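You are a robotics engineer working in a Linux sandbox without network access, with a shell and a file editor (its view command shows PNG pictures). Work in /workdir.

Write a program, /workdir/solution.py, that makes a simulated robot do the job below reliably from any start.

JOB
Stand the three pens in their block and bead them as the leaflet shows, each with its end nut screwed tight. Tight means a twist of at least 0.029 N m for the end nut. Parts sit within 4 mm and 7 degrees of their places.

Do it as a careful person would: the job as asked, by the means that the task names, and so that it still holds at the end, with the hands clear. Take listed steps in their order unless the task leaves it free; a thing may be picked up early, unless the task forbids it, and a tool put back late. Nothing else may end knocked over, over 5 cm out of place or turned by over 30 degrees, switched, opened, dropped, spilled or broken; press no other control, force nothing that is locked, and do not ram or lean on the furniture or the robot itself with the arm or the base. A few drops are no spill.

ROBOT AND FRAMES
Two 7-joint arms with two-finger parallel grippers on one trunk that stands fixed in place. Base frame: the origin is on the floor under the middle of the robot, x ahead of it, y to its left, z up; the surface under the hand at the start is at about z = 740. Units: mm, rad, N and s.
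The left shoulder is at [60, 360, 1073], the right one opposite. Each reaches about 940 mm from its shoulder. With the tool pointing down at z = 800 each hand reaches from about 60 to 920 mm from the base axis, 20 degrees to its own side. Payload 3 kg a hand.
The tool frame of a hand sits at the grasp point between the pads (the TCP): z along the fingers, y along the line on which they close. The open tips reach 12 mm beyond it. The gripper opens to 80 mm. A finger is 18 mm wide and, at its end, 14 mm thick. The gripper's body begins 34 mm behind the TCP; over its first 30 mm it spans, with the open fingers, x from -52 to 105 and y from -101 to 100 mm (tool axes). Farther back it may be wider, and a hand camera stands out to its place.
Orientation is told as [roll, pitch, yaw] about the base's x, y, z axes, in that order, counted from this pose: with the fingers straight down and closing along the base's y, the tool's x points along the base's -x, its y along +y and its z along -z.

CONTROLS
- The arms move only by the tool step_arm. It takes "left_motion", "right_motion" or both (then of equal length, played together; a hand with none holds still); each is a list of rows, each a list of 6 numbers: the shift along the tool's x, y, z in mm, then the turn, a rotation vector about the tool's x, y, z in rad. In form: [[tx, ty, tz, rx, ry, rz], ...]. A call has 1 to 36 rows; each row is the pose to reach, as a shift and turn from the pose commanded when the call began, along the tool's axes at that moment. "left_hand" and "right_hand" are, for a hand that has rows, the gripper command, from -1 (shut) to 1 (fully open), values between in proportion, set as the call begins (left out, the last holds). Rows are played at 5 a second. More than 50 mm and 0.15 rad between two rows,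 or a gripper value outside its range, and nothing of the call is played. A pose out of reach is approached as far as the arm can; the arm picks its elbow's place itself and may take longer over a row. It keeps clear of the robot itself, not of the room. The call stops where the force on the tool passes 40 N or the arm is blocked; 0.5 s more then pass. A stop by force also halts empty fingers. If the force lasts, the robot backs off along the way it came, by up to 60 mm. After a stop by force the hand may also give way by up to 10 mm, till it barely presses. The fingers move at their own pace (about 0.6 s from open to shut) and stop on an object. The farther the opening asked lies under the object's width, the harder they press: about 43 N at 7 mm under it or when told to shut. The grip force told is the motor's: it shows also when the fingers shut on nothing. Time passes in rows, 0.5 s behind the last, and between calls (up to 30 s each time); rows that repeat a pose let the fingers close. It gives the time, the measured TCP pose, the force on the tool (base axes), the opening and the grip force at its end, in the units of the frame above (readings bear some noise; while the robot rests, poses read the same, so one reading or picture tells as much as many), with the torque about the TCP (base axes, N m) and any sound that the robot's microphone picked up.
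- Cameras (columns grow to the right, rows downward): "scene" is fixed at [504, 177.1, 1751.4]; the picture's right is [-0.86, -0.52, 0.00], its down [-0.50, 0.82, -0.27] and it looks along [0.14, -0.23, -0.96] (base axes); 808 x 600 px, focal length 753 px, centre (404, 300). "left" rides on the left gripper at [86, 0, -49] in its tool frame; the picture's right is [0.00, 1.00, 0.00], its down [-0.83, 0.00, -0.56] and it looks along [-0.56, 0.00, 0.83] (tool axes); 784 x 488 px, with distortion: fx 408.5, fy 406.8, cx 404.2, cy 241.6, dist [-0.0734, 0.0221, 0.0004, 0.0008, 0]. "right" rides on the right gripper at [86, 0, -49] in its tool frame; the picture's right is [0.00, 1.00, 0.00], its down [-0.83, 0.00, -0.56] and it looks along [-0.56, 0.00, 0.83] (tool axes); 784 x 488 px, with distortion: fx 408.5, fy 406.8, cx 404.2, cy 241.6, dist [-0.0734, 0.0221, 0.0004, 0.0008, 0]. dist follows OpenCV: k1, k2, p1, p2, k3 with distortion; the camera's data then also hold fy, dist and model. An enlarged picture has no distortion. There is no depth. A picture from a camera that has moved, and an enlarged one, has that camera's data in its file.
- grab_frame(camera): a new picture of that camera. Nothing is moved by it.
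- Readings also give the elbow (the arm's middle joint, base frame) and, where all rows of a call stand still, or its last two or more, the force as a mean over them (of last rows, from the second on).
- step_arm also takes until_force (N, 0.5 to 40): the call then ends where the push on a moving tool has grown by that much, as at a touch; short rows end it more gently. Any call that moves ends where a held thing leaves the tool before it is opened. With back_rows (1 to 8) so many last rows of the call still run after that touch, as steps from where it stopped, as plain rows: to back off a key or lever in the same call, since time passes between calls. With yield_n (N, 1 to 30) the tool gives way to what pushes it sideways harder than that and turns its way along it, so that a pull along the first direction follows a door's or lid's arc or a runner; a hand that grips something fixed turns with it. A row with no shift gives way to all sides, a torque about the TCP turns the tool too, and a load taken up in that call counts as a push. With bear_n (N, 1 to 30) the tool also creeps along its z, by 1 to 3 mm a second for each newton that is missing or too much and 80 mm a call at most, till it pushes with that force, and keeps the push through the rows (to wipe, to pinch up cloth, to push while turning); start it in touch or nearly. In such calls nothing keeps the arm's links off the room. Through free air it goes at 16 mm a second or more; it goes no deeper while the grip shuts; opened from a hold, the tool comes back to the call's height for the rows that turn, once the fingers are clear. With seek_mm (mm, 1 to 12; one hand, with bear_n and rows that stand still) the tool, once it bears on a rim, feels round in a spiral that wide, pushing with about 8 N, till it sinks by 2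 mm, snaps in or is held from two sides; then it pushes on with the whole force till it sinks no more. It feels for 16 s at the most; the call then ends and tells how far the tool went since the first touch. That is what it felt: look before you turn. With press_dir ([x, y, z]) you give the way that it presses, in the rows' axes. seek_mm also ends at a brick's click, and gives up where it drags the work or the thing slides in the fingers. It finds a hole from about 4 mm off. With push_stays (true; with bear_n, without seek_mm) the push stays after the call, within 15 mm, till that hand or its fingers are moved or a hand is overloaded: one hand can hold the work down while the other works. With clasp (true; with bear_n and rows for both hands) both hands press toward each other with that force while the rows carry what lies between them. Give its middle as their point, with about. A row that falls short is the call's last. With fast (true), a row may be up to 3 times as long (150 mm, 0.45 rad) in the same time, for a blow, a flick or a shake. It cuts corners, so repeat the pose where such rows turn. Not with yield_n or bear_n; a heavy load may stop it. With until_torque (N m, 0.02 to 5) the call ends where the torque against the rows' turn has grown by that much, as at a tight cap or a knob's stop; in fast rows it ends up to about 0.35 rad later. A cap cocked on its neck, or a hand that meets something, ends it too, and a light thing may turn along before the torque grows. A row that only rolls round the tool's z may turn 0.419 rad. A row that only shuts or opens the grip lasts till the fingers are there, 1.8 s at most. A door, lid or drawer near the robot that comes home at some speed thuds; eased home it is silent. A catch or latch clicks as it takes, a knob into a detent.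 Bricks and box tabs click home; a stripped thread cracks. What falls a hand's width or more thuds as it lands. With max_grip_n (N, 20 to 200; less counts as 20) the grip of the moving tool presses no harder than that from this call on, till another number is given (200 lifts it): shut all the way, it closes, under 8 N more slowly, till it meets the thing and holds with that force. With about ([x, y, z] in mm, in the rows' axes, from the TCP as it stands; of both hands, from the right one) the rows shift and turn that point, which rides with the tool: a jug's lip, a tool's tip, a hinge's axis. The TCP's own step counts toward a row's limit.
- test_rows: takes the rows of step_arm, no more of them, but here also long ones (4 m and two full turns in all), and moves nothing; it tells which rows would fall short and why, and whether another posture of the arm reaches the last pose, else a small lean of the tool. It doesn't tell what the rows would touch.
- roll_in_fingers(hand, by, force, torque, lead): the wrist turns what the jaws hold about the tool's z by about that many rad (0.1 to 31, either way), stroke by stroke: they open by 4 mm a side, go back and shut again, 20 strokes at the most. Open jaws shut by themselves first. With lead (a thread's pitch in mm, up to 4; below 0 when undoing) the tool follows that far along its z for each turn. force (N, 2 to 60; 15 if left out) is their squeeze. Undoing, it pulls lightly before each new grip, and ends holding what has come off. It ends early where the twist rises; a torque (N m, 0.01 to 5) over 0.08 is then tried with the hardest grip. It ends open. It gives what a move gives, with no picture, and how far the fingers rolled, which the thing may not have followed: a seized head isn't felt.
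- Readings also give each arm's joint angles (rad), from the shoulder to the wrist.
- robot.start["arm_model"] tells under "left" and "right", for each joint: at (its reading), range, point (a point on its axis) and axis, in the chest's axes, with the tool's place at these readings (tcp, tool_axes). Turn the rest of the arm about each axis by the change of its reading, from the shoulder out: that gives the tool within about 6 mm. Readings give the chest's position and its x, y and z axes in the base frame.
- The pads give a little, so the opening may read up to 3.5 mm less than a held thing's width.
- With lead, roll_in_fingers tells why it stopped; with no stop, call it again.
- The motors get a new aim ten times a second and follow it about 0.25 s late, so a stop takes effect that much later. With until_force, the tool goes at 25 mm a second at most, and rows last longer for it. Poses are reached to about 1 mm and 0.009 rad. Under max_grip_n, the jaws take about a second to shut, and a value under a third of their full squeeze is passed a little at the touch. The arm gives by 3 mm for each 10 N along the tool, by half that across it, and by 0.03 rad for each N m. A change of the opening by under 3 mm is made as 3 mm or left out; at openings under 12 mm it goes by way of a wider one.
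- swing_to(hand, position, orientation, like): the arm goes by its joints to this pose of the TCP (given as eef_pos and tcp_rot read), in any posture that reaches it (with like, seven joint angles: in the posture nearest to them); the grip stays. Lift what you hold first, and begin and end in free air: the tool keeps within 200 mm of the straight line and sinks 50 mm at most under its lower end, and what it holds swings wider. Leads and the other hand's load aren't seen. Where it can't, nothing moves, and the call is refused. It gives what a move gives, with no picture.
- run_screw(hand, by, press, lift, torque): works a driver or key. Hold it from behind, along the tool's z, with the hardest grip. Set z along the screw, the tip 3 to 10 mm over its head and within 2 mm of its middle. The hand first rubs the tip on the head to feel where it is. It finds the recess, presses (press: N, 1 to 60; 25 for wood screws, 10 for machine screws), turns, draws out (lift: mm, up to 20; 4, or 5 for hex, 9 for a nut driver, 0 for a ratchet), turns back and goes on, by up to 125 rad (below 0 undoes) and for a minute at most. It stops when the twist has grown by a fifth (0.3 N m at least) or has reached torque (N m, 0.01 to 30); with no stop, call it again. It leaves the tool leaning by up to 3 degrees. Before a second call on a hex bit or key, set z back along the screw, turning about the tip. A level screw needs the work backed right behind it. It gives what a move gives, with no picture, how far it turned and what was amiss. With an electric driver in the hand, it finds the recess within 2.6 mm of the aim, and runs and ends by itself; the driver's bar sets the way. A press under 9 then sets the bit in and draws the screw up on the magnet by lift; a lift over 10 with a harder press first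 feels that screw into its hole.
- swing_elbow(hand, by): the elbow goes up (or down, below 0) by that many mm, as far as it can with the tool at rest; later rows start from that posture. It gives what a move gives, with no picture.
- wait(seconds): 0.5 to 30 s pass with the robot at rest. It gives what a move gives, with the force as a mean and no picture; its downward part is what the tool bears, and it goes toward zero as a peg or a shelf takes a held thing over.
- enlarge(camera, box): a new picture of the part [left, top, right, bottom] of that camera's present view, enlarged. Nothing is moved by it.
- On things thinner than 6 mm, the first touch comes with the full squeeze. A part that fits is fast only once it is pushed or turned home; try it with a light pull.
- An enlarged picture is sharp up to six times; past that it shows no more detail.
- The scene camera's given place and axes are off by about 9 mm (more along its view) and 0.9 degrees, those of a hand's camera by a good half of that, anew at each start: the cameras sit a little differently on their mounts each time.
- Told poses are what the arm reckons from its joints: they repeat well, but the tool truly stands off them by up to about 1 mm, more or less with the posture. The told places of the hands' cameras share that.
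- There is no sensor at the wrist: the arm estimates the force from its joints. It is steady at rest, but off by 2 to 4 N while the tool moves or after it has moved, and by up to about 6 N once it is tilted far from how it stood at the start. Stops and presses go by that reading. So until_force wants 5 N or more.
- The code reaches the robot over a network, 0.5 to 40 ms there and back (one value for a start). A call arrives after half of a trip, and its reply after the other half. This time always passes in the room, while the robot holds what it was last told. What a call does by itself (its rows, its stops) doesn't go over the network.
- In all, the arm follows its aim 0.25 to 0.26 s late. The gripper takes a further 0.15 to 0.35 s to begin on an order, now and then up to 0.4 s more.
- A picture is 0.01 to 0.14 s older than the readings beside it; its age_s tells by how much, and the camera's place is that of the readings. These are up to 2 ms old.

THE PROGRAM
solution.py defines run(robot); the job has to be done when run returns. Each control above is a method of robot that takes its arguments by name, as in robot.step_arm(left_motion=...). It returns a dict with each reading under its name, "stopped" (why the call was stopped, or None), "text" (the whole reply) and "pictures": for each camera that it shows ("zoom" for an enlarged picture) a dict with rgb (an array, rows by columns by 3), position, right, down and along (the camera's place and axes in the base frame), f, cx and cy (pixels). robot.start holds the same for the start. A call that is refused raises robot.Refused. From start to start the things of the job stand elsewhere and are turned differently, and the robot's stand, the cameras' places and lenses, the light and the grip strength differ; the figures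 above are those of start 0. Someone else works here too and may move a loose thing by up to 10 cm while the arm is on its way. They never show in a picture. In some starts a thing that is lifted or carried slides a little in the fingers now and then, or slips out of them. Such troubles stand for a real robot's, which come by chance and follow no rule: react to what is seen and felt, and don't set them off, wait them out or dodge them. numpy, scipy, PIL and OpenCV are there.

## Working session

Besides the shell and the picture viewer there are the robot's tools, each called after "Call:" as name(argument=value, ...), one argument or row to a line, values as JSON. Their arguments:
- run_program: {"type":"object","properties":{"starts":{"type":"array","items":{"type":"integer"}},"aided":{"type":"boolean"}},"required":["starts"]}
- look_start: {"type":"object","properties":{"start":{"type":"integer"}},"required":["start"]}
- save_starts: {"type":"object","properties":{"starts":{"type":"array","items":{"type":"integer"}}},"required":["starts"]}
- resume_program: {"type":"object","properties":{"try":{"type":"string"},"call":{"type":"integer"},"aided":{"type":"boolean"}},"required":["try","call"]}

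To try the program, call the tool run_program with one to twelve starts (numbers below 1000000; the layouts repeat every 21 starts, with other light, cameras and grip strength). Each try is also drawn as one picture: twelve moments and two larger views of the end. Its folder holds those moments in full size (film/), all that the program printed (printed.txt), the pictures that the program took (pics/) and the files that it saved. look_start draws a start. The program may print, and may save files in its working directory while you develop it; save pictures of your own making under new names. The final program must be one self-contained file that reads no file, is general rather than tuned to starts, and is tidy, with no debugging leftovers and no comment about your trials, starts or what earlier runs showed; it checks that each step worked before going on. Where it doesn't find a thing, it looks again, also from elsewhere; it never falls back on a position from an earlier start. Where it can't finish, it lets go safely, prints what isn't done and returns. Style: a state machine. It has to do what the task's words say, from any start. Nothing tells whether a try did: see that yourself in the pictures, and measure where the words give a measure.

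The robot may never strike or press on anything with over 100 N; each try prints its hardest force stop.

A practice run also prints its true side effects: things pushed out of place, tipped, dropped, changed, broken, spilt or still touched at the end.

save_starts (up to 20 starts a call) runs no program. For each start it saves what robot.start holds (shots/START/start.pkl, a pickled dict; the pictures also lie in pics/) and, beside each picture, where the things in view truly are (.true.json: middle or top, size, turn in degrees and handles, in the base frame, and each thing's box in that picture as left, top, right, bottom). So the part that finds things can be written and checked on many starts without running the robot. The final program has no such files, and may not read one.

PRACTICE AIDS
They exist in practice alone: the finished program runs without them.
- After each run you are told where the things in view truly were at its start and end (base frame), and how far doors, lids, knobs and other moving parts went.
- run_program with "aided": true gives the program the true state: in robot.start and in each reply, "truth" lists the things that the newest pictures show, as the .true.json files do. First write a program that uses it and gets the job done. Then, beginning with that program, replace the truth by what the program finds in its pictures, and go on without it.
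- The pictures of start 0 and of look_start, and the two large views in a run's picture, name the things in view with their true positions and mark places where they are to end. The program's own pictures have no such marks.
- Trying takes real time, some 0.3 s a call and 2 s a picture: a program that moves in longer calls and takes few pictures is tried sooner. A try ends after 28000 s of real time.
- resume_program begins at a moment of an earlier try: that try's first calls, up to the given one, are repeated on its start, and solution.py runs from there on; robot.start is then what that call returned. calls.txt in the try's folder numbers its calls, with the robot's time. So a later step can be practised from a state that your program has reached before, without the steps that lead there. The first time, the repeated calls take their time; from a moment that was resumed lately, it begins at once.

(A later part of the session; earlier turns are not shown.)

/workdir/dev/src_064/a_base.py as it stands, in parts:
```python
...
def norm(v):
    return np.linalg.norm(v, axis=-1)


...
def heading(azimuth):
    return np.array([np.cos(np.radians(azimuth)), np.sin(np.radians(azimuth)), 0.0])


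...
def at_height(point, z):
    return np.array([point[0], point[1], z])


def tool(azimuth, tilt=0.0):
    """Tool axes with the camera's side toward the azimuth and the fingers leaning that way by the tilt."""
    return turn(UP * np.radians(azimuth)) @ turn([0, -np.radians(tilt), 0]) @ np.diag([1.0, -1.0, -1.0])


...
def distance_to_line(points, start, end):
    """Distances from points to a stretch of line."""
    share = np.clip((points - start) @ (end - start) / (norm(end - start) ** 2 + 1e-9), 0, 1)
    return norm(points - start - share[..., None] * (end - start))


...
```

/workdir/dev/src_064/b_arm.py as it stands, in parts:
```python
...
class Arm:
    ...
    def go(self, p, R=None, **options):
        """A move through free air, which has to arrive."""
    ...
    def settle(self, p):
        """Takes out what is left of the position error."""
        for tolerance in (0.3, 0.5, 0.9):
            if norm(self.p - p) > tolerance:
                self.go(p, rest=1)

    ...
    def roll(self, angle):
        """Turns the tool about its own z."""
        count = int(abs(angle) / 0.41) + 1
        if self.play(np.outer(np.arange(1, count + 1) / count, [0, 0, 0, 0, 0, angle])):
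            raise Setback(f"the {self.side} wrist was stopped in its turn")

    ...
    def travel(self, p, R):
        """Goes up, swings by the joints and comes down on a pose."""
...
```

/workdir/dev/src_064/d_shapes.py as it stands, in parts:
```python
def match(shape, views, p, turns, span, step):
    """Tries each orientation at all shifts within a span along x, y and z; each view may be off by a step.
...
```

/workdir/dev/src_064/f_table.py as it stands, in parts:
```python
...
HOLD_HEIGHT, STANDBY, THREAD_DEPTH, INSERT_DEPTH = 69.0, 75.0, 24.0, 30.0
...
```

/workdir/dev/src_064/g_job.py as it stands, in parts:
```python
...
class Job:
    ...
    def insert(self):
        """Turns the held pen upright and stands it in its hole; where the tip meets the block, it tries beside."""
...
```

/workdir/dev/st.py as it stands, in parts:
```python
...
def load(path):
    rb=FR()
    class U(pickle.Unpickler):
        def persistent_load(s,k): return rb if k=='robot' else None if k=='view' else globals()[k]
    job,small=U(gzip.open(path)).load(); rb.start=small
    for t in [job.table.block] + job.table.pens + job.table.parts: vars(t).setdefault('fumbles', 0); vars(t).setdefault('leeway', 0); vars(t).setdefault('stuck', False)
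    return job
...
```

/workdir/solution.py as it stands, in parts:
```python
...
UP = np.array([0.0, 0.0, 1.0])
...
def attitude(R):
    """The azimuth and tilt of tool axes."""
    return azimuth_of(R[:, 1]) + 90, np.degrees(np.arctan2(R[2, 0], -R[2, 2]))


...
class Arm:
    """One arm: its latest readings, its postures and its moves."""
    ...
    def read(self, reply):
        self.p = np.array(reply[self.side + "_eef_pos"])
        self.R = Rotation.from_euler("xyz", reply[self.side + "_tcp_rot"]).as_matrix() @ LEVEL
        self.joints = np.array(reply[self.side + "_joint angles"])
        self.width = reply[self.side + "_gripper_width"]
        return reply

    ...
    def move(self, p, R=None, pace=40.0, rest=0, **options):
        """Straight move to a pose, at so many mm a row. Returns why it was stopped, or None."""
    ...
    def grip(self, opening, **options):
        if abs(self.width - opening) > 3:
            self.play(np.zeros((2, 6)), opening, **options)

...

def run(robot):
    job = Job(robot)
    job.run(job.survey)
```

```bash
cd /workdir && cat > dev/xp.py <<'E'
import sys
s=open('/workdir/dev/solution_064.py').read()
head=s[:s.index('def run(robot):')]+'''
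def things(robot, cam="right"):
    r = robot.grab_frame(camera=cam)
    return r["truth"]["things"] if isinstance(r["truth"], dict) else r["truth"]
def stack(robot, y0, cam="scene"):
    out = {}
    for t in things(robot, cam):
        n = t["name"]
        if abs(t["centre"][1] - y0) < 25 and t["centre"][2] > 800:
            out[n[:3]] = [round(float(v)) for v in t["centre"]] + [t.get("tilt"), round(t.get("yaw"))]
    return out
'''
open('/workdir/solution.py','w').write(head+open(sys.argv[1]).read())
E
cat > dev/x1.py <<'E'
def run(robot):
    right = Arm(robot, "right")
    def show(tag):
        print(tag, right.p.round(1), stack(robot, -20))
    print(attitude(right.R), right.joints)
    show("start")
    p = right.p.copy()
    st = right.move(p - 7.5 * UP, until_force=7, pace=1.5); show(f"down {st}")
    right.grip(23); show("open")
    right.move(right.p + 30 * UP); show("up")
    robot.wait(seconds=5); show("wait")
E
python3 dev/xp.py dev/x1.py; python3 -c "print(148+8+3-(151+1.5))"
```

```text
6.5
```

```bash
cd /workdir && sed -i 's/p - 7.5 \* UP/p - 6.5 * UP/' dev/x1.py && python3 dev/xp.py dev/x1.py
```

```text
(no output)
```

Call:
resume_program(
  try="067_start207",
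  call=965,
  aided=true,
)

```text
start 207: the program ran to its end; ended at 1194 s after 9 calls; force stops 0; side effects: none; picture: runs/068_start207/film.png
truly, at the start (base frame, mm): pen block middle [727.0, 195.0, 763.0], turned -86.0 degrees; pink pen middle [751.0, 451.0, 759.0], turned -82.0 degrees; white round bead middle [663.0, -157.0, 758.0], turned 34.0 degrees; red diamond bead middle [835.0, 25.0, 750.0], turned 168.0 degrees; yellow round bead middle [606.0, 128.0, 750.0], turned 106.0 degrees; teal pen middle [758.0, 400.0, 759.0], turned -82.0 degrees; blue barrel bead middle [785.0, -266.0, 750.0], turned 146.0 degrees; white diamond bead middle [769.0, 49.0, 750.0], turned 11.0 degrees; green round bead middle [857.0, 120.0, 750.0], turned -79.0 degrees; black pen middle [744.0, 501.0, 759.0], turned -82.0 degrees; orange round bead middle [845.0, -129.0, 750.0], turned -80.0 degrees; purple barrel bead middle [816.0, 101.0, 750.0], turned 78.0 degrees; pink diamond bead middle [614.0, -107.0, 750.0], turned -78.0 degrees; end nut middle [730.0, -119.0, 756.0], turned -90.0 degrees; end nut middle [730.0, -71.0, 756.0], turned -90.0 degrees; end nut middle [797.0, -165.0, 754.0], turned -28.0 degrees
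truly, at the end (base frame, mm): pen block middle [613.0, 49.0, 763.0], turned -98.0 degrees; pink pen middle [623.0, 117.0, 822.0], turned -110.0 degrees; white round bead middle [623.0, 117.0, 840.0], turned 87.0 degrees; red diamond bead middle [623.0, 116.0, 860.0], turned 33.0 degrees; yellow round bead middle [624.0, 116.0, 880.0], turned 145.0 degrees; teal pen middle [615.0, 48.0, 822.0], turned -104.0 degrees; blue barrel bead middle [615.0, 48.0, 840.0], turned -179.0 degrees; white diamond bead middle [616.0, 48.0, 860.0], turned -3.0 degrees; green round bead middle [617.0, 48.0, 880.0], turned 162.0 degrees; black pen middle [604.0, -21.0, 822.0], turned -107.0 degrees; orange round bead middle [605.0, -21.0, 840.0], turned -72.0 degrees; purple barrel bead middle [605.0, -21.0, 860.0], turned 81.0 degrees; pink diamond bead middle [606.0, -21.0, 880.0], turned -97.0 degrees; end nut middle [589.0, 41.0, 793.0], turned -99.0 degrees; end nut middle [624.0, 116.0, 901.0], turned -79.0 degrees; end nut middle [605.0, -21.0, 901.0], turned -134.0 degrees
(np.float64(212.0856365273261), np.float64(-0.4010704565915763)) [ 0.403  0.469  0.166  1.859 -0.103  0.815  0.061]
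start [604.6 -21.6 910.7] {'bla': [604, -21, 822, 0, -109], 'ora': [604, -21, 840, 0, -79], 'pur': [603, -21, 860, 0, 73], 'pin': [604, -21, 880, 0, -107], 'end': [606, -21, 905, 0, -133]}
down None [604.9 -21.5 905.9] {'bla': [604, -21, 822, 1, -107], 'ora': [605, -21, 840, 1, -72], 'pur': [605, -20, 860, 1, 81], 'pin': [606, -21, 880, 1, -97], 'end': [606, -21, 900, 1, -134]}
open [604.7 -21.3 904.5] {'bla': [604, -21, 822, 1, -107], 'ora': [605, -21, 840, 1, -72], 'pur': [605, -21, 860, 1, 81], 'pin': [606, -21, 880, 1, -97], 'end': [605, -21, 901, 1, -134]}
up [604.5 -22.1 933.5] {'bla': [604, -21, 822, 1, -107], 'ora': [605, -21, 840, 1, -72], 'pur': [605, -21, 860, 1, 81], 'pin': [606, -21, 880, 1, -97], 'end': [605, -21, 901, 1, -134]}
wait [604.5 -22.1 933.5] {'bla': [604, -21, 822, 1, -107], 'ora': [605, -21, 840, 1, -72], 'pur': [605, -21, 860, 1, 81], 'pin': [606, -21, 880, 1, -97], 'end': [605, -21, 901, 1, -134]}
```

```bash
cd /workdir && cat > dev/x2.py <<'E'
def run(robot):
    right = Arm(robot, "right")
    rng = np.random.default_rng(1)
    R, top = right.R.copy(), right.p.copy()
    centre = top + [-1.4, 0, 0]
    def offs(s):
        a, b = np.array(s["bla"][:3], float), np.array(s["end"][:3], float)
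        return [round(float(distance_to_line(np.array([s[k][:3]], float), a, b)[0]), 1) for k in ("ora", "pur", "pin") if k in s]
    last = top
    for n in range(40):
        size = (0, 1.2, 1.8, 2.4)[n % 4]
        for _ in range(100):
            p = last + size * heading(rng.uniform(0, 360))
            if norm(p - centre) < 2.6: break
        right.go(p, R, rest=1); right.settle(p)
        a = stack(robot, -20)
        st = right.move(p - 6.5 * UP, R, until_force=7, pace=1.5)
        robot.wait(seconds=2)
        b = stack(robot, -20)
        print(n, size, (p - last).round(1)[:2], "pen", a["bla"][:4], "nut", a["end"][:3], "->", b["bla"][:4], b["end"][:4], st and st[:20], offs(b))
        if max(offs(b)) > 3.2: print("GLITCH"); break
        right.roll(-1.0)
        right.move(at_height(right.p, top[2]), pace=2, rest=1)
        c = stack(robot, -20)
        if c["bla"][2] > 823:
            print("came along", c); break
        right.roll(1.0)
        last = p
E
python3 dev/xp.py dev/x2.py
```

```text
(no output)
```

Call:
resume_program(
  try="067_start207",
  call=965,
  aided=true,
)

```text
start 207: the program ran to its end; ended at 1192 s after 8 calls; force stops 0; side effects: bp black nut is still touched; picture: runs/069_start207/film.png
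truly, at the start (base frame, mm): pen block middle [727.0, 195.0, 763.0], turned -86.0 degrees; pink pen middle [751.0, 451.0, 759.0], turned -82.0 degrees; white round bead middle [663.0, -157.0, 758.0], turned 34.0 degrees; red diamond bead middle [835.0, 25.0, 750.0], turned 168.0 degrees; yellow round bead middle [606.0, 128.0, 750.0], turned 106.0 degrees; teal pen middle [758.0, 400.0, 759.0], turned -82.0 degrees; blue barrel bead middle [785.0, -266.0, 750.0], turned 146.0 degrees; white diamond bead middle [769.0, 49.0, 750.0], turned 11.0 degrees; green round bead middle [857.0, 120.0, 750.0], turned -79.0 degrees; black pen middle [744.0, 501.0, 759.0], turned -82.0 degrees; orange round bead middle [845.0, -129.0, 750.0], turned -80.0 degrees; purple barrel bead middle [816.0, 101.0, 750.0], turned 78.0 degrees; pink diamond bead middle [614.0, -107.0, 750.0], turned -78.0 degrees; end nut middle [730.0, -119.0, 756.0], turned -90.0 degrees; end nut middle [730.0, -71.0, 756.0], turned -90.0 degrees; end nut middle [797.0, -165.0, 754.0], turned -28.0 degrees
truly, at the end (base frame, mm): pen block middle [613.0, 49.0, 763.0], turned -98.0 degrees; pink pen middle [623.0, 117.0, 822.0], turned -110.0 degrees; white round bead middle [623.0, 117.0, 840.0], turned 87.0 degrees; teal pen middle [615.0, 48.0, 822.0], turned -104.0 degrees; blue barrel bead middle [615.0, 48.0, 840.0], turned -179.0 degrees; white diamond bead middle [616.0, 48.0, 860.0], turned -3.0 degrees; green round bead middle [617.0, 48.0, 880.0], turned 162.0 degrees; black pen middle [604.0, -20.0, 826.0], turned -58.0 degrees; orange round bead middle [604.0, -20.0, 844.0], turned -22.0 degrees; purple barrel bead middle [604.0, -19.0, 864.0], turned 129.0 degrees; pink diamond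 bead middle [605.0, -20.0, 884.0], turned -52.0 degrees; end nut middle [589.0, 41.0, 793.0], turned -99.0 degrees; end nut middle [605.0, -20.0, 904.0], turned -77.0 degrees; bead board middle [731.0, -97.0, 748.0], turned -90.0 degrees; pen rest middle [723.0, 450.0, 749.0], turned 8.0 degrees
0 0 [0. 0.] pen [604, -21, 822, 0] nut [606, -21, 905] -> [604, -21, 822, 1] [606, -21, 900, 1] None [1.1, 1.0, 0.5]
came along {'bla': [604, -20, 826, 1, -58], 'ora': [604, -20, 844, 1, -22], 'pur': [604, -19, 864, 1, 129], 'pin': [605, -20, 884, 1, -52], 'end': [605, -20, 904, 1, -77]}
```

```bash
cd /workdir && cat > dev/x2.py <<'E'
SIZES, COUNT, SEED = (0.5, 1.5, 2.0, 2.5), 48, 1
def run(robot):
    right, left = Arm(robot, "right"), Arm(robot, "left")
    rng = np.random.default_rng(SEED)
    R, top = right.R.copy(), right.p.copy()
    seat = np.array([603.3, -20.3, 748])
    centre = at_height(seat, top[2]) + [-1.2, -0.5, 0]
    right.go(top + 30 * UP); right.go(top + [0, -250, 60])
    L = tool(-8, 88); hold = seat + 69 * UP - 4 * heading(-8)
    left.travel(hold - STANDBY * L[:, 2] + 25 * UP, L); left.grip(26)
    left.go(hold - 40 * L[:, 2], L); left.go(hold, L, pace=10); left.settle(hold)
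    right.go(top + 30 * UP); right.go(top)
    def offs(s):
        a, b = np.array(s["bla"][:3], float), np.array(s["end"][:3], float)
        return [round(float(distance_to_line(np.array([s[k][:3]], float), a - (b - a), b)[0]), 1) for k in ("ora", "pur", "pin") if k in s]
    def look():
        s = {}
        for cam in ("scene", "left", "right"):
            s.update(stack(robot, -20, cam))
            if len(s) >= 5: break
        return s
    for n in range(COUNT):
        size = SIZES[n % len(SIZES)]
        d = size * heading(rng.uniform(0, 360))
        p = centre + d
        right.go(p, R, rest=1); right.settle(p)
        a = look()
        st = right.move(p - 6.5 * UP, R, until_force=7, pace=1.5)
        robot.wait(seconds=2)
        b = look()
        rel = lambda v: [int(v[0] - 603), int(v[1] + 20)] + v[2:4]
        print(n, d.round(1)[:2], "pen", rel(a["bla"]), "pin", rel(a["pin"])[:2], "nut", rel(a["end"])[:2], "->", rel(b["bla"]), rel(b["end"]), "STOP" if st else "", offs(b))
        if max(offs(b)) > 3.2: print("GLITCH"); break
        right.move(at_height(centre, right.p[2]), pace=1)
        left.grip(0, max_grip_n=25)
        right.roll(-1.2)
        right.move(at_height(right.p, top[2]), pace=2, rest=1)
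        right.roll(1.2)
        left.grip(26)
E
python3 dev/xp.py dev/x2.py
```

```text
(no output)
```

Call:
resume_program(
  try="067_start207",
  call=965,
  aided=true,
)

```text
start 207: the program ran to its end; ended at 1469 s after 245 calls; force stops 0; side effects: bp black nut is still touched; picture: runs/070_start207/film.png
truly, at the start (base frame, mm): pen block middle [727.0, 195.0, 763.0], turned -86.0 degrees; pink pen middle [751.0, 451.0, 759.0], turned -82.0 degrees; white round bead middle [663.0, -157.0, 758.0], turned 34.0 degrees; red diamond bead middle [835.0, 25.0, 750.0], turned 168.0 degrees; yellow round bead middle [606.0, 128.0, 750.0], turned 106.0 degrees; teal pen middle [758.0, 400.0, 759.0], turned -82.0 degrees; blue barrel bead middle [785.0, -266.0, 750.0], turned 146.0 degrees; white diamond bead middle [769.0, 49.0, 750.0], turned 11.0 degrees; green round bead middle [857.0, 120.0, 750.0], turned -79.0 degrees; black pen middle [744.0, 501.0, 759.0], turned -82.0 degrees; orange round bead middle [845.0, -129.0, 750.0], turned -80.0 degrees; purple barrel bead middle [816.0, 101.0, 750.0], turned 78.0 degrees; pink diamond bead middle [614.0, -107.0, 750.0], turned -78.0 degrees; end nut middle [730.0, -119.0, 756.0], turned -90.0 degrees; end nut middle [730.0, -71.0, 756.0], turned -90.0 degrees; end nut middle [797.0, -165.0, 754.0], turned -28.0 degrees
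truly, at the end (base frame, mm): pen block middle [613.0, 49.0, 763.0], turned -98.0 degrees; pink pen middle [623.0, 117.0, 822.0], turned -110.0 degrees; white round bead middle [623.0, 117.0, 840.0], turned 87.0 degrees; red diamond bead middle [623.0, 116.0, 860.0], turned 34.0 degrees; yellow round bead middle [624.0, 116.0, 880.0], turned 146.0 degrees; teal pen middle [615.0, 49.0, 822.0], turned -105.0 degrees; blue barrel bead middle [615.0, 49.0, 840.0], turned -179.0 degrees; white diamond bead middle [616.0, 48.0, 860.0], turned -3.0 degrees; green round bead middle [618.0, 48.0, 880.0], turned 162.0 degrees; black pen middle [602.0, -20.0, 822.0], turned 31.0 degrees; orange round bead middle [601.0, -21.0, 840.0], turned 55.0 degrees; purple barrel bead middle [600.0, -21.0, 860.0], turned -172.0 degrees; pink diamond bead middle [600.0, -21.0, 880.0], turned 18.0 degrees; end nut middle [589.0, 41.0, 793.0], turned -99.0 degrees; end nut middle [604.0, -18.0, 904.0], turned -125.0 degrees; bead board middle [731.0, -97.0, 748.0], turned -90.0 degrees
0 [-0.5 -0. ] pen [1, -1, 822, 0] pin [1, -1] nut [0, -1] -> [1, -1, 822, 0] [-1, 0, 904, 0] STOP [0.5, 0.5, 1.6]
1 [ 1.4 -0.5] pen [0, 0, 822, 0] pin [0, 0] nut [1, 0] -> [1, -1, 822, 0] [1, -1, 900, 0]  [0.0, 0.0, 0.0]
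2 [1.2 1.6] pen [0, 0, 822, 0] pin [0, -1] nut [1, 0] -> [1, 0, 822, 1] [2, 1, 900, 1]  [0.3, 0.7, 0.4]
3 [ 2.4 -0.8] pen [1, -1, 822, 0] pin [1, -1] nut [2, -1] -> [1, -1, 822, 0] [3, -1, 904, 0]  [0.4, 1.4, 1.4]
4 [-0.2  0.5] pen [0, 0, 822, 0] pin [0, 0] nut [0, 0] -> [0, 0, 822, 0] [0, 0, 900, 0]  [0.0, 0.0, 1.0]
5 [-1.3  0.7] pen [0, -1, 822, 0] pin [0, -1] nut [-1, 0] -> [-1, 0, 822, 1] [-2, 1, 901, 1]  [0.3, 0.7, 0.4]
6 [ 0.9 -1.8] pen [0, 0, 822, 0] pin [0, 0] nut [1, -2] -> [0, 0, 822, 0] [1, -2, 904, 1]  [0.5, 1.0, 1.6]
7 [-2.1  1.4] pen [0, 0, 822, 1] pin [0, 0] nut [-2, 1] -> [-1, 0, 822, 1] [-2, 0, 900, 1]  [0.2, 0.5, 1.0]
8 [-0.5 -0.2] pen [1, 0, 822, 0] pin [0, 0] nut [-1, -1] -> [-1, 0, 822, 1] [-2, 0, 900, 1]  [1.0, 0.5, 0.7]
9 [1.5 0.3] pen [1, 0, 822, 0] pin [0, 0] nut [2, 1] -> [1, 0, 822, 0] [1, 0, 901, 0]  [0.0, 0.0, 1.0]
10 [ 0. -2.] pen [1, 0, 822, 0] pin [1, 1] nut [0, -2] -> [0, 0, 822, 0] [0, -2, 904, 0] STOP [1.1, 1.9, 2.6]
11 [-2.4 -0.6] pen [0, 0, 822, 0] pin [0, 0] nut [-3, -1] -> [0, 0, 822, 1] [-3, -1, 904, 0] STOP [0.7, 0.6, 1.3]
12 [-0.2  0.4] pen [1, -2, 822, 1] pin [1, -3] nut [0, 0] -> [0, -1, 822, 1] [0, 1, 904, 0] STOP [1.4, 1.9, 2.6]
13 [ 0.4 -1.5] pen [0, -1, 822, 1] pin [0, -3] nut [0, -2] -> [0, -1, 822, 0] [0, -2, 901, 0]  [0.2, 0.5, 0.7]
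14 [-0.7  1.9] pen [0, 0, 822, 0] pin [-1, 0] nut [-1, 1] -> [-1, 0, 822, 1] [-2, 1, 900, 1]  [0.8, 0.7, 0.4]
15 [-2.4  0.7] pen [0, 0, 822, 0] pin [0, -1] nut [-3, 0] -> [0, 0, 822, 0] [-2, 0, 904, 0] STOP [0.4, 0.9, 1.4]
16 [0.3 0.4] pen [0, 0, 822, 0] pin [0, -1] nut [0, 0] -> [0, 0, 822, 0] [0, 0, 901, 0]  [0.0, 0.0, 0.0]
17 [-1.2  0.9] pen [0, 0, 822, 0] pin [0, 0] nut [-1, 1] -> [0, 0, 822, 1] [-1, 1, 900, 0]  [1.1, 0.7, 0.4]
18 [0.6 1.9] pen [-1, 0, 822, 1] pin [-3, -1] nut [1, 2] -> [-1, 0, 822, 2] [1, 2, 904, 0] STOP [2.0, 3.5, 4.2]
GLITCH
```

```bash
cd /workdir && ./build.sh final >/dev/null; cat build.sh; ls dev/*harness* dev/z_* 2>/dev/null; cat dev/lg.py | head -30; grep -n -A12 "steel nut" runs/060_start150/dev_log.txt 2>/dev/null | tail -30 | cut -c1-220; ls -d runs/0[5-6]*/ | cut -c6-8 | uniq -c | tr '\n' ' '
```

```text
#!/bin/bash
cd /workdir
if [ "$1" = final ]; then cat src/*.py > solution.py; else cat src/*.py dev/z_dev.py > solution.py; fi
python3 -m py_compile solution.py && wc -l solution.py
dev/z_dev.py
#!/usr/bin/env python3
import sys,re,glob
# lg.py run_start from to [regex]
d=glob.glob('/workdir/runs/'+sys.argv[1].replace('_','_start'))[0]
lo,hi=int(sys.argv[2]),int(sys.argv[3]); rx=sys.argv[4] if len(sys.argv)>4 else ''
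on=False
for l in open(d+'/dev_log.txt'):
    m=re.match(r'\[(\d+) ',l)
    if m: on=lo<=int(m[1])<=hi
    if on and re.search(rx,l):
        l=re.sub(r'\s+',' ',l).replace('[ ','[').replace(' ]',']').replace('-0. ','0 ').replace('. ',' ').replace('.]',']').replace('axis [0 0 100]','up').replace(' bead','').replace('moved','mv').replace('agree ','').replace('locate','loc').replace('recognise','rec').replace(' tilt',' t')
        print(l[:int(sys.argv[5]) if len(sys.argv)>5 else 200])
320-[881 1040s]   board 0.83
321-[882 1040s]   locate 1 [ 740.2 -143.7  787.1] moved [-0. -0. -0.] axis [10.6  0.2 99.4] agree 0.83 | end nut err [ 0.2 -0.7  1.1] tilt 0
322:[882 1040s] thread steel nut right [ 740.6 -143.8  761.2] [195.2   0.2] off [0.3 0.  4.1]
323-[888 1046s]   locate 2 [618.2  -7.8 883.2] moved [-3.5  0.4  2. ] axis [ 4.6 -1.7 99.9] agree 0.82 | green round bead err [ 1.2 -0.8  3.2] tilt 2
324-[889 1046s]   locate 1 [592.3  32.5 930.7] moved [ 0.  -0.  -0.2] axis [ 2.3 -2.6 99.9] agree 0.90 | end nut err [ 0.3 -0.5  0.7] tilt 6
325-[894 1051s]   STOP step_arm stopped in row 4 (right hand): until_force [620.1  -8.  909.5]
326-[896 1052s]   locate 1 [618.4  -7.1 880.2] moved [0.  0.6 0. ] axis [ 2.9 -1.8 99.9] agree 0.78 | green round bead err [ 0.4 -0.1  0.2] tilt 2
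327-[902 1056s]   locate 2 [618.1  -7.4 883.3] moved [6.6 4.1 2.1] axis [-3.  -4.1 99.9] agree 0.84 | green round bead err [ 0.1 -0.4  3.3] tilt 2
328-[903 1056s]   locate 1 [592.   33.1 930.7] moved [ 0.  -0.  -0.2] axis [ 2.4 -2.2 99.9] agree 0.91 | end nut err [-0.   0.1  0.7] tilt 6
329-[910 1062s]   locate 1 [619.   -8.6 901.4] moved [ 1.3 -0.6  2.1] axis [  1.9  -1.8 100. ] agree 0.81 | end nut err [ 1.  -0.6  1.4] tilt 2
330-[910 1062s] choose 
331:[910 1062s] fetch steel nut right [ 686.3 -303.   753.5] [180.   0.] off [0.  0.  4.9]
332-[913 1066s]   locate 1 [ 686.5 -303.1  748.6] moved [ 0.2 -0.1  0. ] axis [  0.   0. 100.] agree 0.84 | end nut err [ 0.5 -1.1  0.6] tilt 0
333-[919 1073s]   grip 12.2
334-[919 1073s] lift 
335-[920 1073s]   locate 1 [ 686.5 -302.9  748.2] moved [-0.  -0.  -0.5] axis [ 7.7 -0.  99.7] agree 0.77 | end nut err [ 0.5 -0.9  0.2] tilt 0
336-[922 1074s]   locate 1 [ 686.6 -303.7  778.5] moved [-0.  -0.   0.1] axis [ 3.8  0.  99.9] agree 0.57 | end nut err [ 0.6 -0.7  0.5] tilt 0
337:[922 1074s] thread steel nut right [ 686.6 -302.9  753.3] [179.9   0.2] off [0.1 0.  4.7]
338-[929 1082s]   locate 2 [624.8 -77.9 883.6] moved [-0.6  3.5  2.4] axis [-0.5 -4.6 99.9] agree 0.82 | pink diamond bead err [ 0.8 -0.9  3.6] tilt 1
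339-[930 1082s]   locate 1 [610.2 -32.9 930.9] moved [-0.  -0.   0.1] axis [ 3.8  0.9 99.9] agree 0.88 | end nut err [ 0.2  0.1 -0.1] tilt 0
340-[938 1089s]   locate 1 [625.7 -78.3 899.6] moved [1.  0.2 0. ] axis [-1.2 -2.9 99.9] agree 0.69 | end nut err [ 1.7 -0.3 -1.4] tilt 1
341-[938 1089s] choose 
342-[938 1089s] hold_pen 
343-[946 1100s]   locate 2 [623.  -77.5 846.6] moved [-4.6  0.6  1.3] axis [ 1.6 -3.  99.9] agree 0.63 | orange round bead err [-1.  -0.5  6.6] tilt 1
344-[951 1107s]   grip 9.9
345-[952 1108s] tighten 
346-[957 1115s]   locate 2 [627.5 -75.  900.7] moved [1.4 0.2 3.4] axis [ -0.  -0. 100.] agree 0.69 | end nut err [ 0.5 -1.  -0.3] tilt 2
347-[993 1208s]   STOP roll_in_fingers the twist at the wrist rose to the torque asked for [626.9 -75.3 905.4]
348-[993 1208s]   roll 3.927 4 [626.9 -75.3 905.4]
349-[994 1220s]   STOP roll_in_fingers the twist at the wrist rose to the torque asked for [626.7 -75.2 905.4]
      1 050       1 051       1 052       1 053      12 054       1 055      12 056      12 057       1 058       1 059      12 060       1 061      12 062      12 063      12 064       1 065       1 066      12 067       1 068       1 069 
```

```bash
cd /workdir && sed -n 1,200p src/d_shapes.py
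```

```text
def match(shape, views, p, turns, span, step):
    """Tries each orientation at all shifts within a span along x, y and z; each view may be off by a step.

    Returns the best place and orientation, and how well the outline agrees with the edges there (0 to 1).
    """
    counts = np.ceil(np.divide(span, step)).astype(int)
    shifts = (np.indices(2 * counts + 1).reshape(3, -1).T - counts) * np.divide(span, np.maximum(counts, 1))
    middle, layers = p + turns[0] @ shape.middle, []
    for view in views:
        pitch = view.scale(middle) * step
        cells = (view.project(middle + shifts) - view.project(middle)) / pitch
        low = np.floor(cells.min(axis=0)) - 1
        lattice = np.indices(np.int32(np.ceil(cells.max(axis=0)) - low + 2)).T + low
        layers.append((view, view.edge_field(pitch / 2), lattice * pitch, cells - low))
    best = (-np.inf, p, turns[0], 0.0)
    for R in turns:
        totals, count = np.zeros(len(shifts)), 0
        for view, field, moves, cells in layers:
            points, normals = shape.outline(view, middle - R @ shape.middle, R)
            if len(points):
                doubled = np.float32(np.c_[normals[:, 0] ** 2 - normals[:, 1] ** 2, 2 * normals.prod(axis=1)])
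                edges = sample(field, np.float32(view.project(points)) + np.float32(moves[:, :, None]))
                scores = edges.reshape(*moves.shape[:2], -1) @ doubled.ravel()
                totals += sample(0.1 * scores + 0.9 * cv2.dilate(scores, np.ones((3, 3))), cells)
                count += len(points)
        if totals.max() - 0.3 * count > best[0]:
            place = middle + shifts[totals.argmax()] - R @ shape.middle
            best = (totals.max() - 0.3 * count, place, R, totals.max() / max(count, 20))
    return best[1:]


def locate(shape, views, p, turns, span, spread):
    """The pose of a shape that lies within a span of p in one of some orientations, and its agreement."""
    p, R, _ = match(shape, views, p, turns, span, shape.step)
    p, R, _ = fit(shape, views, p, R, spread, np.geomspace(1.5 * shape.step, 0.3 * shape.step + 0.2, 5))
    return p, R, match(shape, views, p, [R], (0, 0, 0), max(0.4, 0.4 * shape.step))[2]


def pointing(axis):
    """An orientation whose z is the given axis."""
    pivot = np.cross(UP, axis)
    return turn(unit(pivot + [1e-9, 0, 0]) * np.arctan2(norm(pivot), axis[2]))


def bead_shape(half_profile):
    rims = [(lathe([(r, side * z)]), side) for r, z in ((2.8, 10), (1.7, 8.9)) for side in (1, -1)]
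    return Shape([lathe([(r, side * z) for r, z in half_profile for side in (1, -1)])], rims, 0.8)


def slab_shape(x, y, z, rims=()):
    """A wooden slab with eased edges, standing on its origin."""
    return Shape([np.vstack([cuboid((-x, x), (-y, y), (0.9, z - 0.5)),
                             cuboid((-x, x), (0.6 - y, y - 0.6), (0.4, z))])], rims, 3.0)


def rod(start):
    return lathe([(1.0, start), (1.0, PEN_LENGTH - 0.6), (0.5, PEN_LENGTH)], 12)


HOLE_PITCH, BLOCK_SIZE, BOARD_SIZE = 70.0, np.array([210.0, 64.0, 46.0]), np.array([195.6, 151.6, 8.0])
PEGS, PEG_TOP = cuboid((-72, -24, 24, 72), (-50, 0, 50), (0,)), 17.5
CRADLE_SIZE = np.array([149.0, 90.0, 6.5])
SUPPORTS = cuboid((-50.5, 0, 50.5), (-23, 30), (0,))    # the pens' rods point along the cradle's y
PEN_LENGTH, BARREL_END, PEN_SEAT, HOLE_DEPTH = 148.0, 82.0, 8.0, 38.0
SEATS = (92.0, 112.0, 132.0, 151.0)                 # from the pen's tip to the middles of its beads and its nut
SHAPES = {
    "block": slab_shape(105, 32, 46, [(lathe([(5.8, 46)]) + [k * HOLE_PITCH, 0, 0], 1) for k in (-1, 0, 1)]),
    "board": slab_shape(*BOARD_SIZE / [2, 2, 1]),
    "cradle": slab_shape(*CRADLE_SIZE / [2, 2, 1]),
    "round": bead_shape([(10.8, 0), (10.56, 2.2), (9.9, 4.25), (8.9, 6.1), (7.5, 7.7), (5.7, 9), (3.3, 10)]),
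    "diamond": bead_shape([(11.2, 1.4), (4.5, 10)]),
    "barrel": bead_shape([(8.7, 0), (8.2, 7.7), (6.5, 10)]),
    "nut": Shape([lathe([(5.8, -8), (6.5, -7.3), (6.5, 1.4), (5.3, 5.5), (2.8, 7.4), (0.3, 8)])],
                 [(lathe([(2.8, -8)]), -1)], 0.5),
    "pen": Shape([lathe([(0.6, -1), (4.6, 11), (5.5, 18), (5.5, BARREL_END)]), rod(BARREL_END)],
                 [(lathe([(5.5, BARREL_END)]), 1)], 1.5),
    "collar": Shape([lathe([(5.5, BARREL_END - 4), (5.5, BARREL_END)], 48), lathe([(1, BARREL_END), (1, 104)], 12)],
                    [(lathe([(5.5, BARREL_END)], 48), 1)], 0.5),
}
LEANS = [turn(lean) for lean in sorted(cuboid(range(-4, 5), range(-4, 5), (0,)) * 0.015, key=norm)[:57]]


def spread_turns(heights):
    """The upright orientation and others whose axes rise to some heights, spread evenly all around."""
    return [np.eye(3)] + [pointing(heading(137.508 * i) * np.sqrt(1 - z * z) + z * UP) for i, z in enumerate(heights)]


BEAD_TURNS, PROPPED_NUT_TURNS = spread_turns(np.arange(0.976, 0, -0.003)), spread_turns(np.arange(0.97, -0.8, -0.005))
NUT_TURNS = [np.eye(3)] + [pointing(heading(azimuth)) for azimuth in range(0, 360, 10)]


def shines(view, p, R):
    """Whether what is taken for a bead's hole faces the camera and is brighter than the bead: a glint."""
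    facing = unit(view.eye - p) @ R[:, 2]
    hole, around = (view.colours(p + np.sign(facing) * lathe([ring], 12) @ R.T) for ring in ((0.7, 8.9), (4.5, 9.7)))
    return abs(facing) > 0.6 and hole.mean() > np.median(around.mean(axis=1))


def best_pose(kind, views, near, turns, swivel):
    """The pose of a bead or nut near a place, in about one of some orientations, and its agreement."""
    shape = SHAPES[kind]
    near, _, _ = match(shape, views, near, turns[::len(turns) // 36], (11, 11, 8), shape.step)
    for _ in range(4):
        p, R, _ = match(shape, views, near, turns, (1.2, 1.2, 1.6), 0.45)
        p, R, agreement = locate(shape, views, p, [R], (0, 0, 0), np.r_[1, 1, 2, np.multiply(swivel, R[2, 2] < 0.99)])
        if kind != "round" or not any(shines(view, p, R) for view in views):
            break
        turns = [Q for Q in turns if abs(Q[:, 2] @ R[:, 2]) < 0.93]
    return p, R, agreement


def recognise(kind, views, near):
    """The pose of a bead or nut near a place, however it lies, and its agreement."""
    if kind != "nut":
        return best_pose(kind, views, near, BEAD_TURNS, (0.1, 0.1, 0.1))
    pose = best_pose(kind, views, near, NUT_TURNS, (0, 0, 0.2))
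    if pose[2] < 0.66:                              # it may lean on something, which takes more proof
        p, R, agreement = best_pose(kind, views, near, PROPPED_NUT_TURNS, (0.1, 0.1, 0.1))
        pose = max(pose, (p, R, agreement - 0.08), key=lambda found: found[2])
    return pose
```

```bash
cd /workdir && cat dev/z_dev.py; grep -n "middle" src/c_view.py src/d_shapes.py | head; sed -n '/^def fit/,/^def /p' src/c_view.py
```

```text
# ======================= development harness (not part of the final program)
import pickle as _pk, time as _time, traceback as _tb
np.set_printoptions(precision=1, suppress=True, linewidth=200)
_LOG = open('dev_log.txt', 'w'); _S = dict(t=0.0, n=0, truth={}, pics=[])
def _log(*a):
    print(f"[{_S['n']} {_S['t']:.0f}s]", *a, file=_LOG); _LOG.flush()
class _Robot:
    def __init__(s, r): s.r = r; s.start = r.start; s.Refused = r.Refused
    def __getattr__(s, k):
        f = getattr(s.r, k)
        def call(**kw):
            _S['n'] += 1
            try: r = f(**kw)
            except s.Refused as e: _log('  REFUSED', k, e, np.array(kw.get('position', 0))); raise
            _S['t'] = r.get('time', _S['t']); _S['text'] = r['text']
            for l in r['text'].split('\n'):
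                if 'out of reach' in l or 'slid' in l or 'slip' in l: _log('  NOTE', l[:220])
            if r.get('stopped'): _log('  STOP', k, str(r['stopped']).replace('the force on the tool changed by as much as was asked; the commanded pose now lies on the row', 'until_force')[:150].split("'s line")[0], np.array(r['left_eef_pos' if 'left_motion' in kw else 'right_eef_pos']))
            for l in r['text'].split('\n'):
                if 'sound' in l.lower() or 'heard' in l.lower(): _log('  SOUND', l[:150])
            if 'seek_mm' in kw: _log('  seek', [l for l in r['text'].split('\n') if not l.startswith(('left_', 'right_', 'chest', 'time'))], np.array(r['left_eef_pos']))
            if _S.get('verbose') and k == 'step_arm': _log('  at', *[np.array(r[a + b]) for a in ('left', 'right') for b in ('_eef_pos', '_ft_force')])
            if kw.get('max_grip_n'): _log('  grip', r[('left' if 'left_motion' in kw else 'right') + '_gripper_width']) if kw['max_grip_n'] > 20 else 0
            if k == 'roll_in_fingers': _log('  roll', r.get('fingers rolled'), r.get('strokes'), np.array(r['right_eef_pos']))
            if r.get('truth'): _S['truth'] = r['truth']
            return r
        return call
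def _near(p):
    T = _S['truth']
    if not T: return ''
    t = min(T, key=lambda t: norm(np.subtract(t['centre'], p)))
    return f"| {t['name']} err {p - t['centre']} tilt {t['tilt']}"
_locate, _recognise, _fit, _look = locate, recognise, fit, Arm.look
def locate(shape, views, p, *a):
    q, R, g = _locate(shape, views, p, *a); m = q + R @ shape.middle
    _log('  locate', len(views), m, 'moved', q - p, 'axis', (R[:, 2] * 100), 'agree %.2f' % g, _near(m)); return q, R, g
def recognise(kind, views, p):
    q, R, g = _recognise(kind, views, p)
    _log('  recognise', kind, q, 'moved', q - p, 'axis', R[:, 2] * 100, 'agree %.2f' % g, _near(q)); return q, R, g
def fit(shape, views, p, R, *a, **k):
    q, Q, g = _fit(shape, views, p, R, *a, **k)
    if shape in (SHAPES['block'], SHAPES['board'], SHAPES['cradle']): _log('  fit', len(views), q, 'moved', q - p, 'az %.1f share %.2f' % (azimuth_of(Q[:, 0]), g), views[0].arm.mount * [1, 1, 1, 1e3, 1e3, 1e3, 1e3] if k else '')
    return q, Q, g
_ba = Job.agreement_of
def _ba2(self, thing, arm):
    g = _ba(self, thing, arm); _log('  %s %.2f' % (thing.kind, g)); return g
Job.agreement_of = _ba2
def _look2(self, *a):
    v = _look(self, *a); _S['pics'].append(dict(n=_S['n'], side=self.side, p=v.p, R=v.R, told=v.told, f=v.told_f, centre=v.centre, opening=v.opening, mount=self.mount.copy(), gains=self.gains.copy())); return v
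Arm.look = _look2
_move = Arm.move
def _move2(self, p, R=None, *a, **k):
    p0 = self.p; s = _move(self, p, R, *a, **k)
    if not s and norm(self.p - p) > 3: _log('  off', self.side, p, 'by', self.p - p, 'way', p - p0, k, 'q4 %.2f' % self.joints[3], [l for l in _S['text'].split('\n') if l.startswith(self.side + '_ft_force')])
    return s
Arm.move = _move2
import os as _os, gzip as _gz
class _P(_pk.Pickler):
    def persistent_id(s, o):
        if isinstance(o, type) and globals().get(o.__name__) is o and o.__name__ in ('Job', 'Arm', 'Table', 'Thing', 'Part', 'Pen', 'Grasp'): return o.__name__
        if isinstance(o, _Robot): return 'robot'
        if isinstance(o, View): return 'view'
class _U(_pk.Unpickler):
    def persistent_load(s, k): return _S['robot'] if k == 'robot' else None if k == 'view' else globals()[k]
def _dump(job, name):
    _os.makedirs('states', exist_ok=True)
    st = job.robot.start; small = {k: st[k] for k in ('arm_model', 'chest position')}
    small['pictures'] = {k: dict(v, rgb=np.zeros(v['rgb'].shape[:2] + (0,))) for k, v in st['pictures'].items()}
    with _gz.open('states/%d_%s.pkl' % (_S['n'], name), 'wb', 1) as fh: _P(fh).dump((job, small))
def _wrap(name):
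    f = getattr(Job, name)
    def g(self):
        if name not in ('find_fixtures', 'find_pens', 'find_parts', 'calibrate'): _dump(self, name)
        t0 = _time.process_time(); gr = self.grasp
        if _S.get('until') and _S['n'] > _S['until']: raise RuntimeError('enough')
        _log(name, f"{gr.thing} {gr.arm.side} {gr.p} {np.array(attitude(gr.R))} off {gr.offset}" if name in ('fetch', 'thread', 'insert', 'set_down') else '')
        try: return f(self)
        except (Setback, self.robot.Refused) as e: _log('SETBACK', str(e)[:200]); raise
        finally:
            if _time.process_time() - t0 > 8: _log('  cpu %.0f' % (_time.process_time() - t0))
            if _time.process_time() > 1200: raise RuntimeError('too slow')
            _pk.dump(_S['pics'], open('pics.pkl', 'wb'))
            if name == 'find_parts':
                T = self.table
                _pk.dump(dict(things=[(t.p, t.R, t.placed) for t in [T.block, T.board, T.cradle] + T.pens + T.parts], inside=T.inside, leaflet=T.leaflet), open('table%d.pkl' % self.setbacks, 'wb'))
    g.__name__ = name; setattr(Job, name, g)
for _n in 'survey find_fixtures calibrate find_pens find_parts choose prise fetch lift set_down insert thread drag_block draw_block hold_pen tighten check_all recover finish'.split(): _wrap(_n)
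def _resume(robot, path):
    _S['robot'] = rb = _Robot(robot); job, small = _U(_gz.open(path)).load()
    rb.start = dict(robot.start); rb.start.update(small); base = _os.path.basename(path)[:-4].split('_', 1)
    for a in job.arms: a.read(robot.start)
    _S['n'] = int(base[0]); job.setbacks = MOST_SETBACKS - 2
    fresh = Job(rb)
    for g in (job.grasp, job.left.load, job.right.load):
        if g and not hasattr(g, 'width'): g.width = WIDTH[g.thing.kind]
    for t in [job.table.block] + job.table.pens + job.table.parts: vars(t).setdefault('fumbles', 0); vars(t).setdefault('leeway', 0); vars(t).setdefault('stuck', False)
    for new, old in ((fresh, job), (fresh.table, job.table), (fresh.left, job.left), (fresh.right, job.right)):
        for k, v in vars(new).items():
            if not hasattr(old, k): setattr(old, k, v)
    return job, getattr(job, base[1])
def run(robot):
    try:
        if robot.start['time'] < 1: job = Job(_Robot(robot)); job.run(job.survey)
        else:
            w = open('/workdir/dev/resume.txt').read().split() + ['0']
            job, state = _resume(robot, w[0])
            if w[1] == 'exp': exec(open('/workdir/dev/exp.py').read(), dict(globals(), job=job))
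            else: _S['until'] = int(w[1]); job.run(state)
    except Exception: _log(_tb.format_exc()); print(_tb.format_exc()[-150:])
src/c_view.py:102:        self.middle = self.corners.mean(axis=0)
src/c_view.py:150:        middle, slopes, offsets = p + R @ shape.middle, [np.zeros((0, 13))], [np.zeros(0)]
src/c_view.py:158:                slopes.append(np.c_[outward, np.cross(points - middle, outward), -across, -np.cross(rays, across),
src/c_view.py:169:        p = middle + step[:3] - R @ shape.middle
src/d_shapes.py:9:    middle, layers = p + turns[0] @ shape.middle, []
src/d_shapes.py:11:        pitch = view.scale(middle) * step
src/d_shapes.py:12:        cells = (view.project(middle + shifts) - view.project(middle)) / pitch
src/d_shapes.py:20:            points, normals = shape.outline(view, middle - R @ shape.middle, R)
src/d_shapes.py:28:            place = middle + shifts[totals.argmax()] - R @ shape.middle
src/d_shapes.py:66:SEATS = (92.0, 112.0, 132.0, 151.0)                 # from the pen's tip to the middles of its beads and its nut
def fit(shape, views, p, R, spread, reaches, tint=None, calibrate=False):
    """Moves a shape till its outline lies on the pictures' edges.

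    The spread tells how far the pose may be off: three shifts and three turns, in base axes. With calibrate, the
    camera's mount is fitted too. Returns the pose and the share of the outline that found an edge.
    """
    arm = views[0].arm
    spread = np.r_[spread, MOUNT_SPREAD * calibrate] + 1e-6
    moved = np.r_[np.zeros(6), arm.mount * calibrate]
    for reach in reaches:
        middle, slopes, offsets = p + R @ shape.middle, [np.zeros((0, 13))], [np.zeros(0)]
        for view in views:
            points, normals = shape.outline(view, p, R)
            if len(points):
                rays = (points - view.eye) @ view.axes
                radial = (normals * rays[:, :2]).sum(axis=1)
                across = np.c_[normals, -radial / rays[:, 2]]
                outward = across @ view.axes.T
                slopes.append(np.c_[outward, np.cross(points - middle, outward), -across, -np.cross(rays, across),
                                    radial])
                offsets.append(find_edges(view, points, normals, reach, tint if reach > 1.5 else None))
        slopes, offsets = np.vstack(slopes), np.concatenate(offsets)
        step = np.zeros(13)
        for width in (reach, reach / 2, reach / 4, reach / 6):
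            weight = 1 / (1 + ((offsets - slopes @ step) / width) ** 2) ** 2 / (0.1 + reach ** 2 / 4)
            step = np.linalg.solve(slopes.T @ (slopes * weight[:, None]) + np.diag(spread ** -2),
                                   slopes.T @ (weight * offsets) - moved / spread ** 2)
        moved += step
        R = turn(step[3:6]) @ R
        p = middle + step[:3] - R @ shape.middle
        if calibrate:
            arm.mount = moved[6:].copy()
    return p, R, (np.abs(offsets - slopes @ step) < reach / 3).sum() / max(len(offsets), 20)
```

```bash
cd /workdir && cat dev/st.py | head -30; cat > dev/nutstat.py <<'E'
import sys,re,pickle; sys.path.insert(0,'/workdir/dev')
from st import *
num=lambda s:np.array([float(x) for x in s.split()])
rows=[]
for d in sorted(glob.glob('/workdir/runs/0[56]*_start*')):
    if not os.path.exists(d+'/dev_log.txt') or not os.path.exists(d+'/pics.pkl'): continue
    L=open(d+'/dev_log.txt').read().split('\n'); P={p['n']:p for p in pickle.load(open(d+'/pics.pkl','rb'))}
    for i,l in enumerate(L):
        m=re.match(r'\[(\d+) \d+s\] thread steel nut (\w+) \[(.*?)\] \[(.*?)\] off \[(.*?)\]',l)
        if not m: continue
        off=num(m[5]); body=[]
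        for x in L[i+1:]:
            if re.match(r'\[\d+ \d+s\] \w',x): break
            body.append(x)
        locs=[re.match(r'\[(\d+) \d+s\]\s+locate (\d) \[(.*?)\] moved \[(.*?)\] axis \[(.*?)\] agree (\S+) \| (.*?) err \[(.*?)\]',x) for x in body]; locs=[x for x in locs if x]
        if len(locs)<2 or 'nut' not in locs[1][7] or int(locs[1][1]) not in P: continue
        v=P[int(locs[1][1])]; true=num(locs[1][3])-num(locs[1][8]); e=(v['p']+v['R']@off-true)@v['R']
        r=(num(locs[0][8])-[0,0,3])@v['R']; app=(num(locs[1][3])-(v['p']+v['R']@off))@v['R']
        tries=sum(x[2]=='2' for x in locs); lean=np.hypot(*num(locs[0][5])[:2])*0.573
        rows.append((d[14:],m[2],num(m[3])[2],num(m[4])[1],e,r,app,tries,lean,any('STOP' in x for x in body)))
print(len(rows),'retries',sum(r[7]>1 for r in rows),'stops',sum(r[9] for r in rows))
E_=np.array([r[4] for r in rows]); R_=np.array([r[5] for r in rows]); A=np.array([r[6] for r in rows]); D=E_-R_
ok=np.abs(D).max(axis=1)<4
np.set_printoptions(precision=2,suppress=True)
for n,X in (('nut believed-true',E_),('rod believed-bead',R_),('diff',D),('apparent slide',A)): print(n,X[ok].mean(0),X[ok].std(0))
peg=np.array([r[2]>757 for r in rows])
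for n,s in (('peg',peg&ok),('table',~peg&ok)): print(n,s.sum(),D[s].mean(0),D[s].std(0),'nut',E_[s].mean(0),E_[s].std(0))
print('corr x~z',np.corrcoef(D[ok,0],D[ok,2])[0,1],'x~app',np.corrcoef(D[ok,0],A[ok,2])[0,1],'lean',np.percentile([r[8] for r in rows],[10,50,90]))
for r in rows:
    if r[7]>1: print(r[0],r[1],r[2],r[3],(r[4]-r[5]).round(1),r[6].round(1),r[7],round(r[8],1))
E
python3 dev/nutstat.py
```

```text
# load a saved state offline
import sys,gzip,pickle,glob; sys.path.insert(0,'/workdir/dev')
from rv import *
class FR:
    class Refused(Exception): pass
def load(path):
    rb=FR()
    class U(pickle.Unpickler):
        def persistent_load(s,k): return rb if k=='robot' else None if k=='view' else globals()[k]
    job,small=U(gzip.open(path)).load(); rb.start=small
    for t in [job.table.block] + job.table.pens + job.table.parts: vars(t).setdefault('fumbles', 0); vars(t).setdefault('leeway', 0); vars(t).setdefault('stuck', False)
    return job
def state(run,n):
    fs=sorted(glob.glob(f'/workdir/runs/{run}/states/*.pkl'),key=lambda f:(int(os.path.basename(f).split('_')[0]),os.path.getmtime(f)))
    f=[f for f in fs if int(os.path.basename(f).split('_')[0])<=n][-1]; print(os.path.basename(f)); return load(f)
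141 retries 4 stops 6
nut believed-true [ 0.37  0.19 -0.78] [0.62 0.63 0.79]
rod believed-bead [ 0.17 -0.22  0.06] [0.6  0.65 0.53]
diff [ 0.2   0.41 -0.84] [0.65 0.54 0.81]
apparent slide [ 0.03 -0.    0.39] [0.05 0.04 0.48]
peg 103 [ 0.18  0.39 -0.84] [0.66 0.56 0.78] nut [ 0.36  0.17 -0.76] [0.61 0.64 0.75]
table 38 [ 0.26  0.47 -0.86] [0.63 0.47 0.9 ] nut [ 0.39  0.26 -0.82] [0.64 0.6  0.88]
corr x~z -0.5636227133065403 x~app 0.051144444382984405 lean [0.98 2.39 3.33]
057_start143 right 761.3 0.0 [ 0.9  0.8 -1.6] [-0.   0.   0.5] 2 3.5
057_start147 right 761.4 -0.0 [ 1.4  0.9 -2.3] [0.  0.  0.2] 2 2.4
057_start147 right 753.2 0.1 [ 1.5 -0.4 -1.7] [0.1 0.1 0.5] 2 3.1
060_start150 right 761.2 0.2 [ 0.4  0.8 -1. ] [ 0.1 -0.1  0.5] 2 2.8
```

```bash
cd /workdir && cat >> dev/nutstat.py <<'E'
E
python3 - <<'E'
s=open('/workdir/dev/nutstat.py').read()
s=s.replace("        rows.append((d[14:]","        sf=glob.glob(d+'/states/%s_thread.pkl'%m[1])\n        if not sf: continue\n        g=load(sf[0]).grasp; off=g.offset; e=(v['p']+v['R']@off-true)@v['R']\n        F.append(np.r_[g.bias,g.thing.p[2]-(756 if g.thing.p[2]>752 else 748),num(locs[0][3])[2]-883,num(locs[0][5])@v['R'][:,:2]/100]); RUN.append(d)\n        rows.append((d[14:]").replace("rows=[]","rows=[];F=[];RUN=[]")
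s=s[:s.index("print(len(rows)")]+"""
pickle.dump((rows,np.array(F),RUN),open('/workdir/dev/nutstat.pkl','wb'))
"""
open('/workdir/dev/nutstat.py','w').write(s)
E
python3 dev/nutstat.py; python3 - <<'E'
import pickle,numpy as np
np.set_printoptions(precision=2,suppress=True)
rows,F,RUN=pickle.load(open('/workdir/dev/nutstat.pkl','rb'))
E_=np.array([r[4] for r in rows]); R_=np.array([r[5] for r in rows]); D=E_-R_
ok=(np.abs(D).max(1)<4)&(np.abs(F[:,:3]).sum(1)>0)
print(ok.sum(),'F: bias xyz, nutz, rodz, leanx, leany',F[ok].mean(0),F[ok].std(0))
for k,n in enumerate('xyz'):
    y=D[ok,k]; print(n,'raw',y.mean().round(2),y.std().round(2))
    for cols in ([1],[2],[3],[4],[3,4],[2,3,4],[1,2,3,4,5,6]):
        X=np.c_[F[ok][:,cols],np.ones(ok.sum())]; c=np.linalg.lstsq(X,y,rcond=None)[0]; print('  ',cols,c,(y-X@c).std().round(2))
E
```

```text
141 F: bias xyz, nutz, rodz, leanx, leany [ 0.02 -0.    0.28  0.76 -0.07  0.   -0.01] [0.02 0.02 0.42 0.61 0.53 0.07 0.02]
x raw 0.2 0.65
   [1] [-2.58  0.2 ] 0.65
   [2] [0.14 0.16] 0.65
   [3] [ 0.5  -0.18] 0.58
   [4] [-0.29  0.18] 0.63
   [3, 4] [ 0.69 -0.59 -0.36] 0.5
   [2, 3, 4] [-0.53  0.9  -0.7  -0.38] 0.46
   [1, 2, 3, 4, 5, 6] [-2.9  -0.53  0.91 -0.71 -0.48 -1.85 -0.4 ] 0.46
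y raw 0.41 0.54
   [1] [2.05 0.41] 0.54
   [2] [0.26 0.34] 0.53
   [3] [0.18 0.28] 0.53
   [4] [-0.12  0.4 ] 0.54
   [3, 4] [ 0.25 -0.23  0.21] 0.52
   [2, 3, 4] [ 0.1   0.21 -0.21  0.21] 0.52
   [1, 2, 3, 4, 5, 6] [ 4.12  0.12  0.21 -0.23 -2.16 -3.13  0.19] 0.49
z raw -0.84 0.81
   [1] [ 0.56 -0.84] 0.81
   [2] [-0.9  -0.59] 0.72
   [3] [-0.73 -0.29] 0.68
   [4] [ 0.57 -0.81] 0.76
   [3, 4] [-1.07  1.03  0.03] 0.46
   [2, 3, 4] [-0.15 -1.01  1.    0.03] 0.46
   [1, 2, 3, 4, 5, 6] [-1.01 -0.16 -1.01  1.01  0.83  1.34  0.03] 0.45
```

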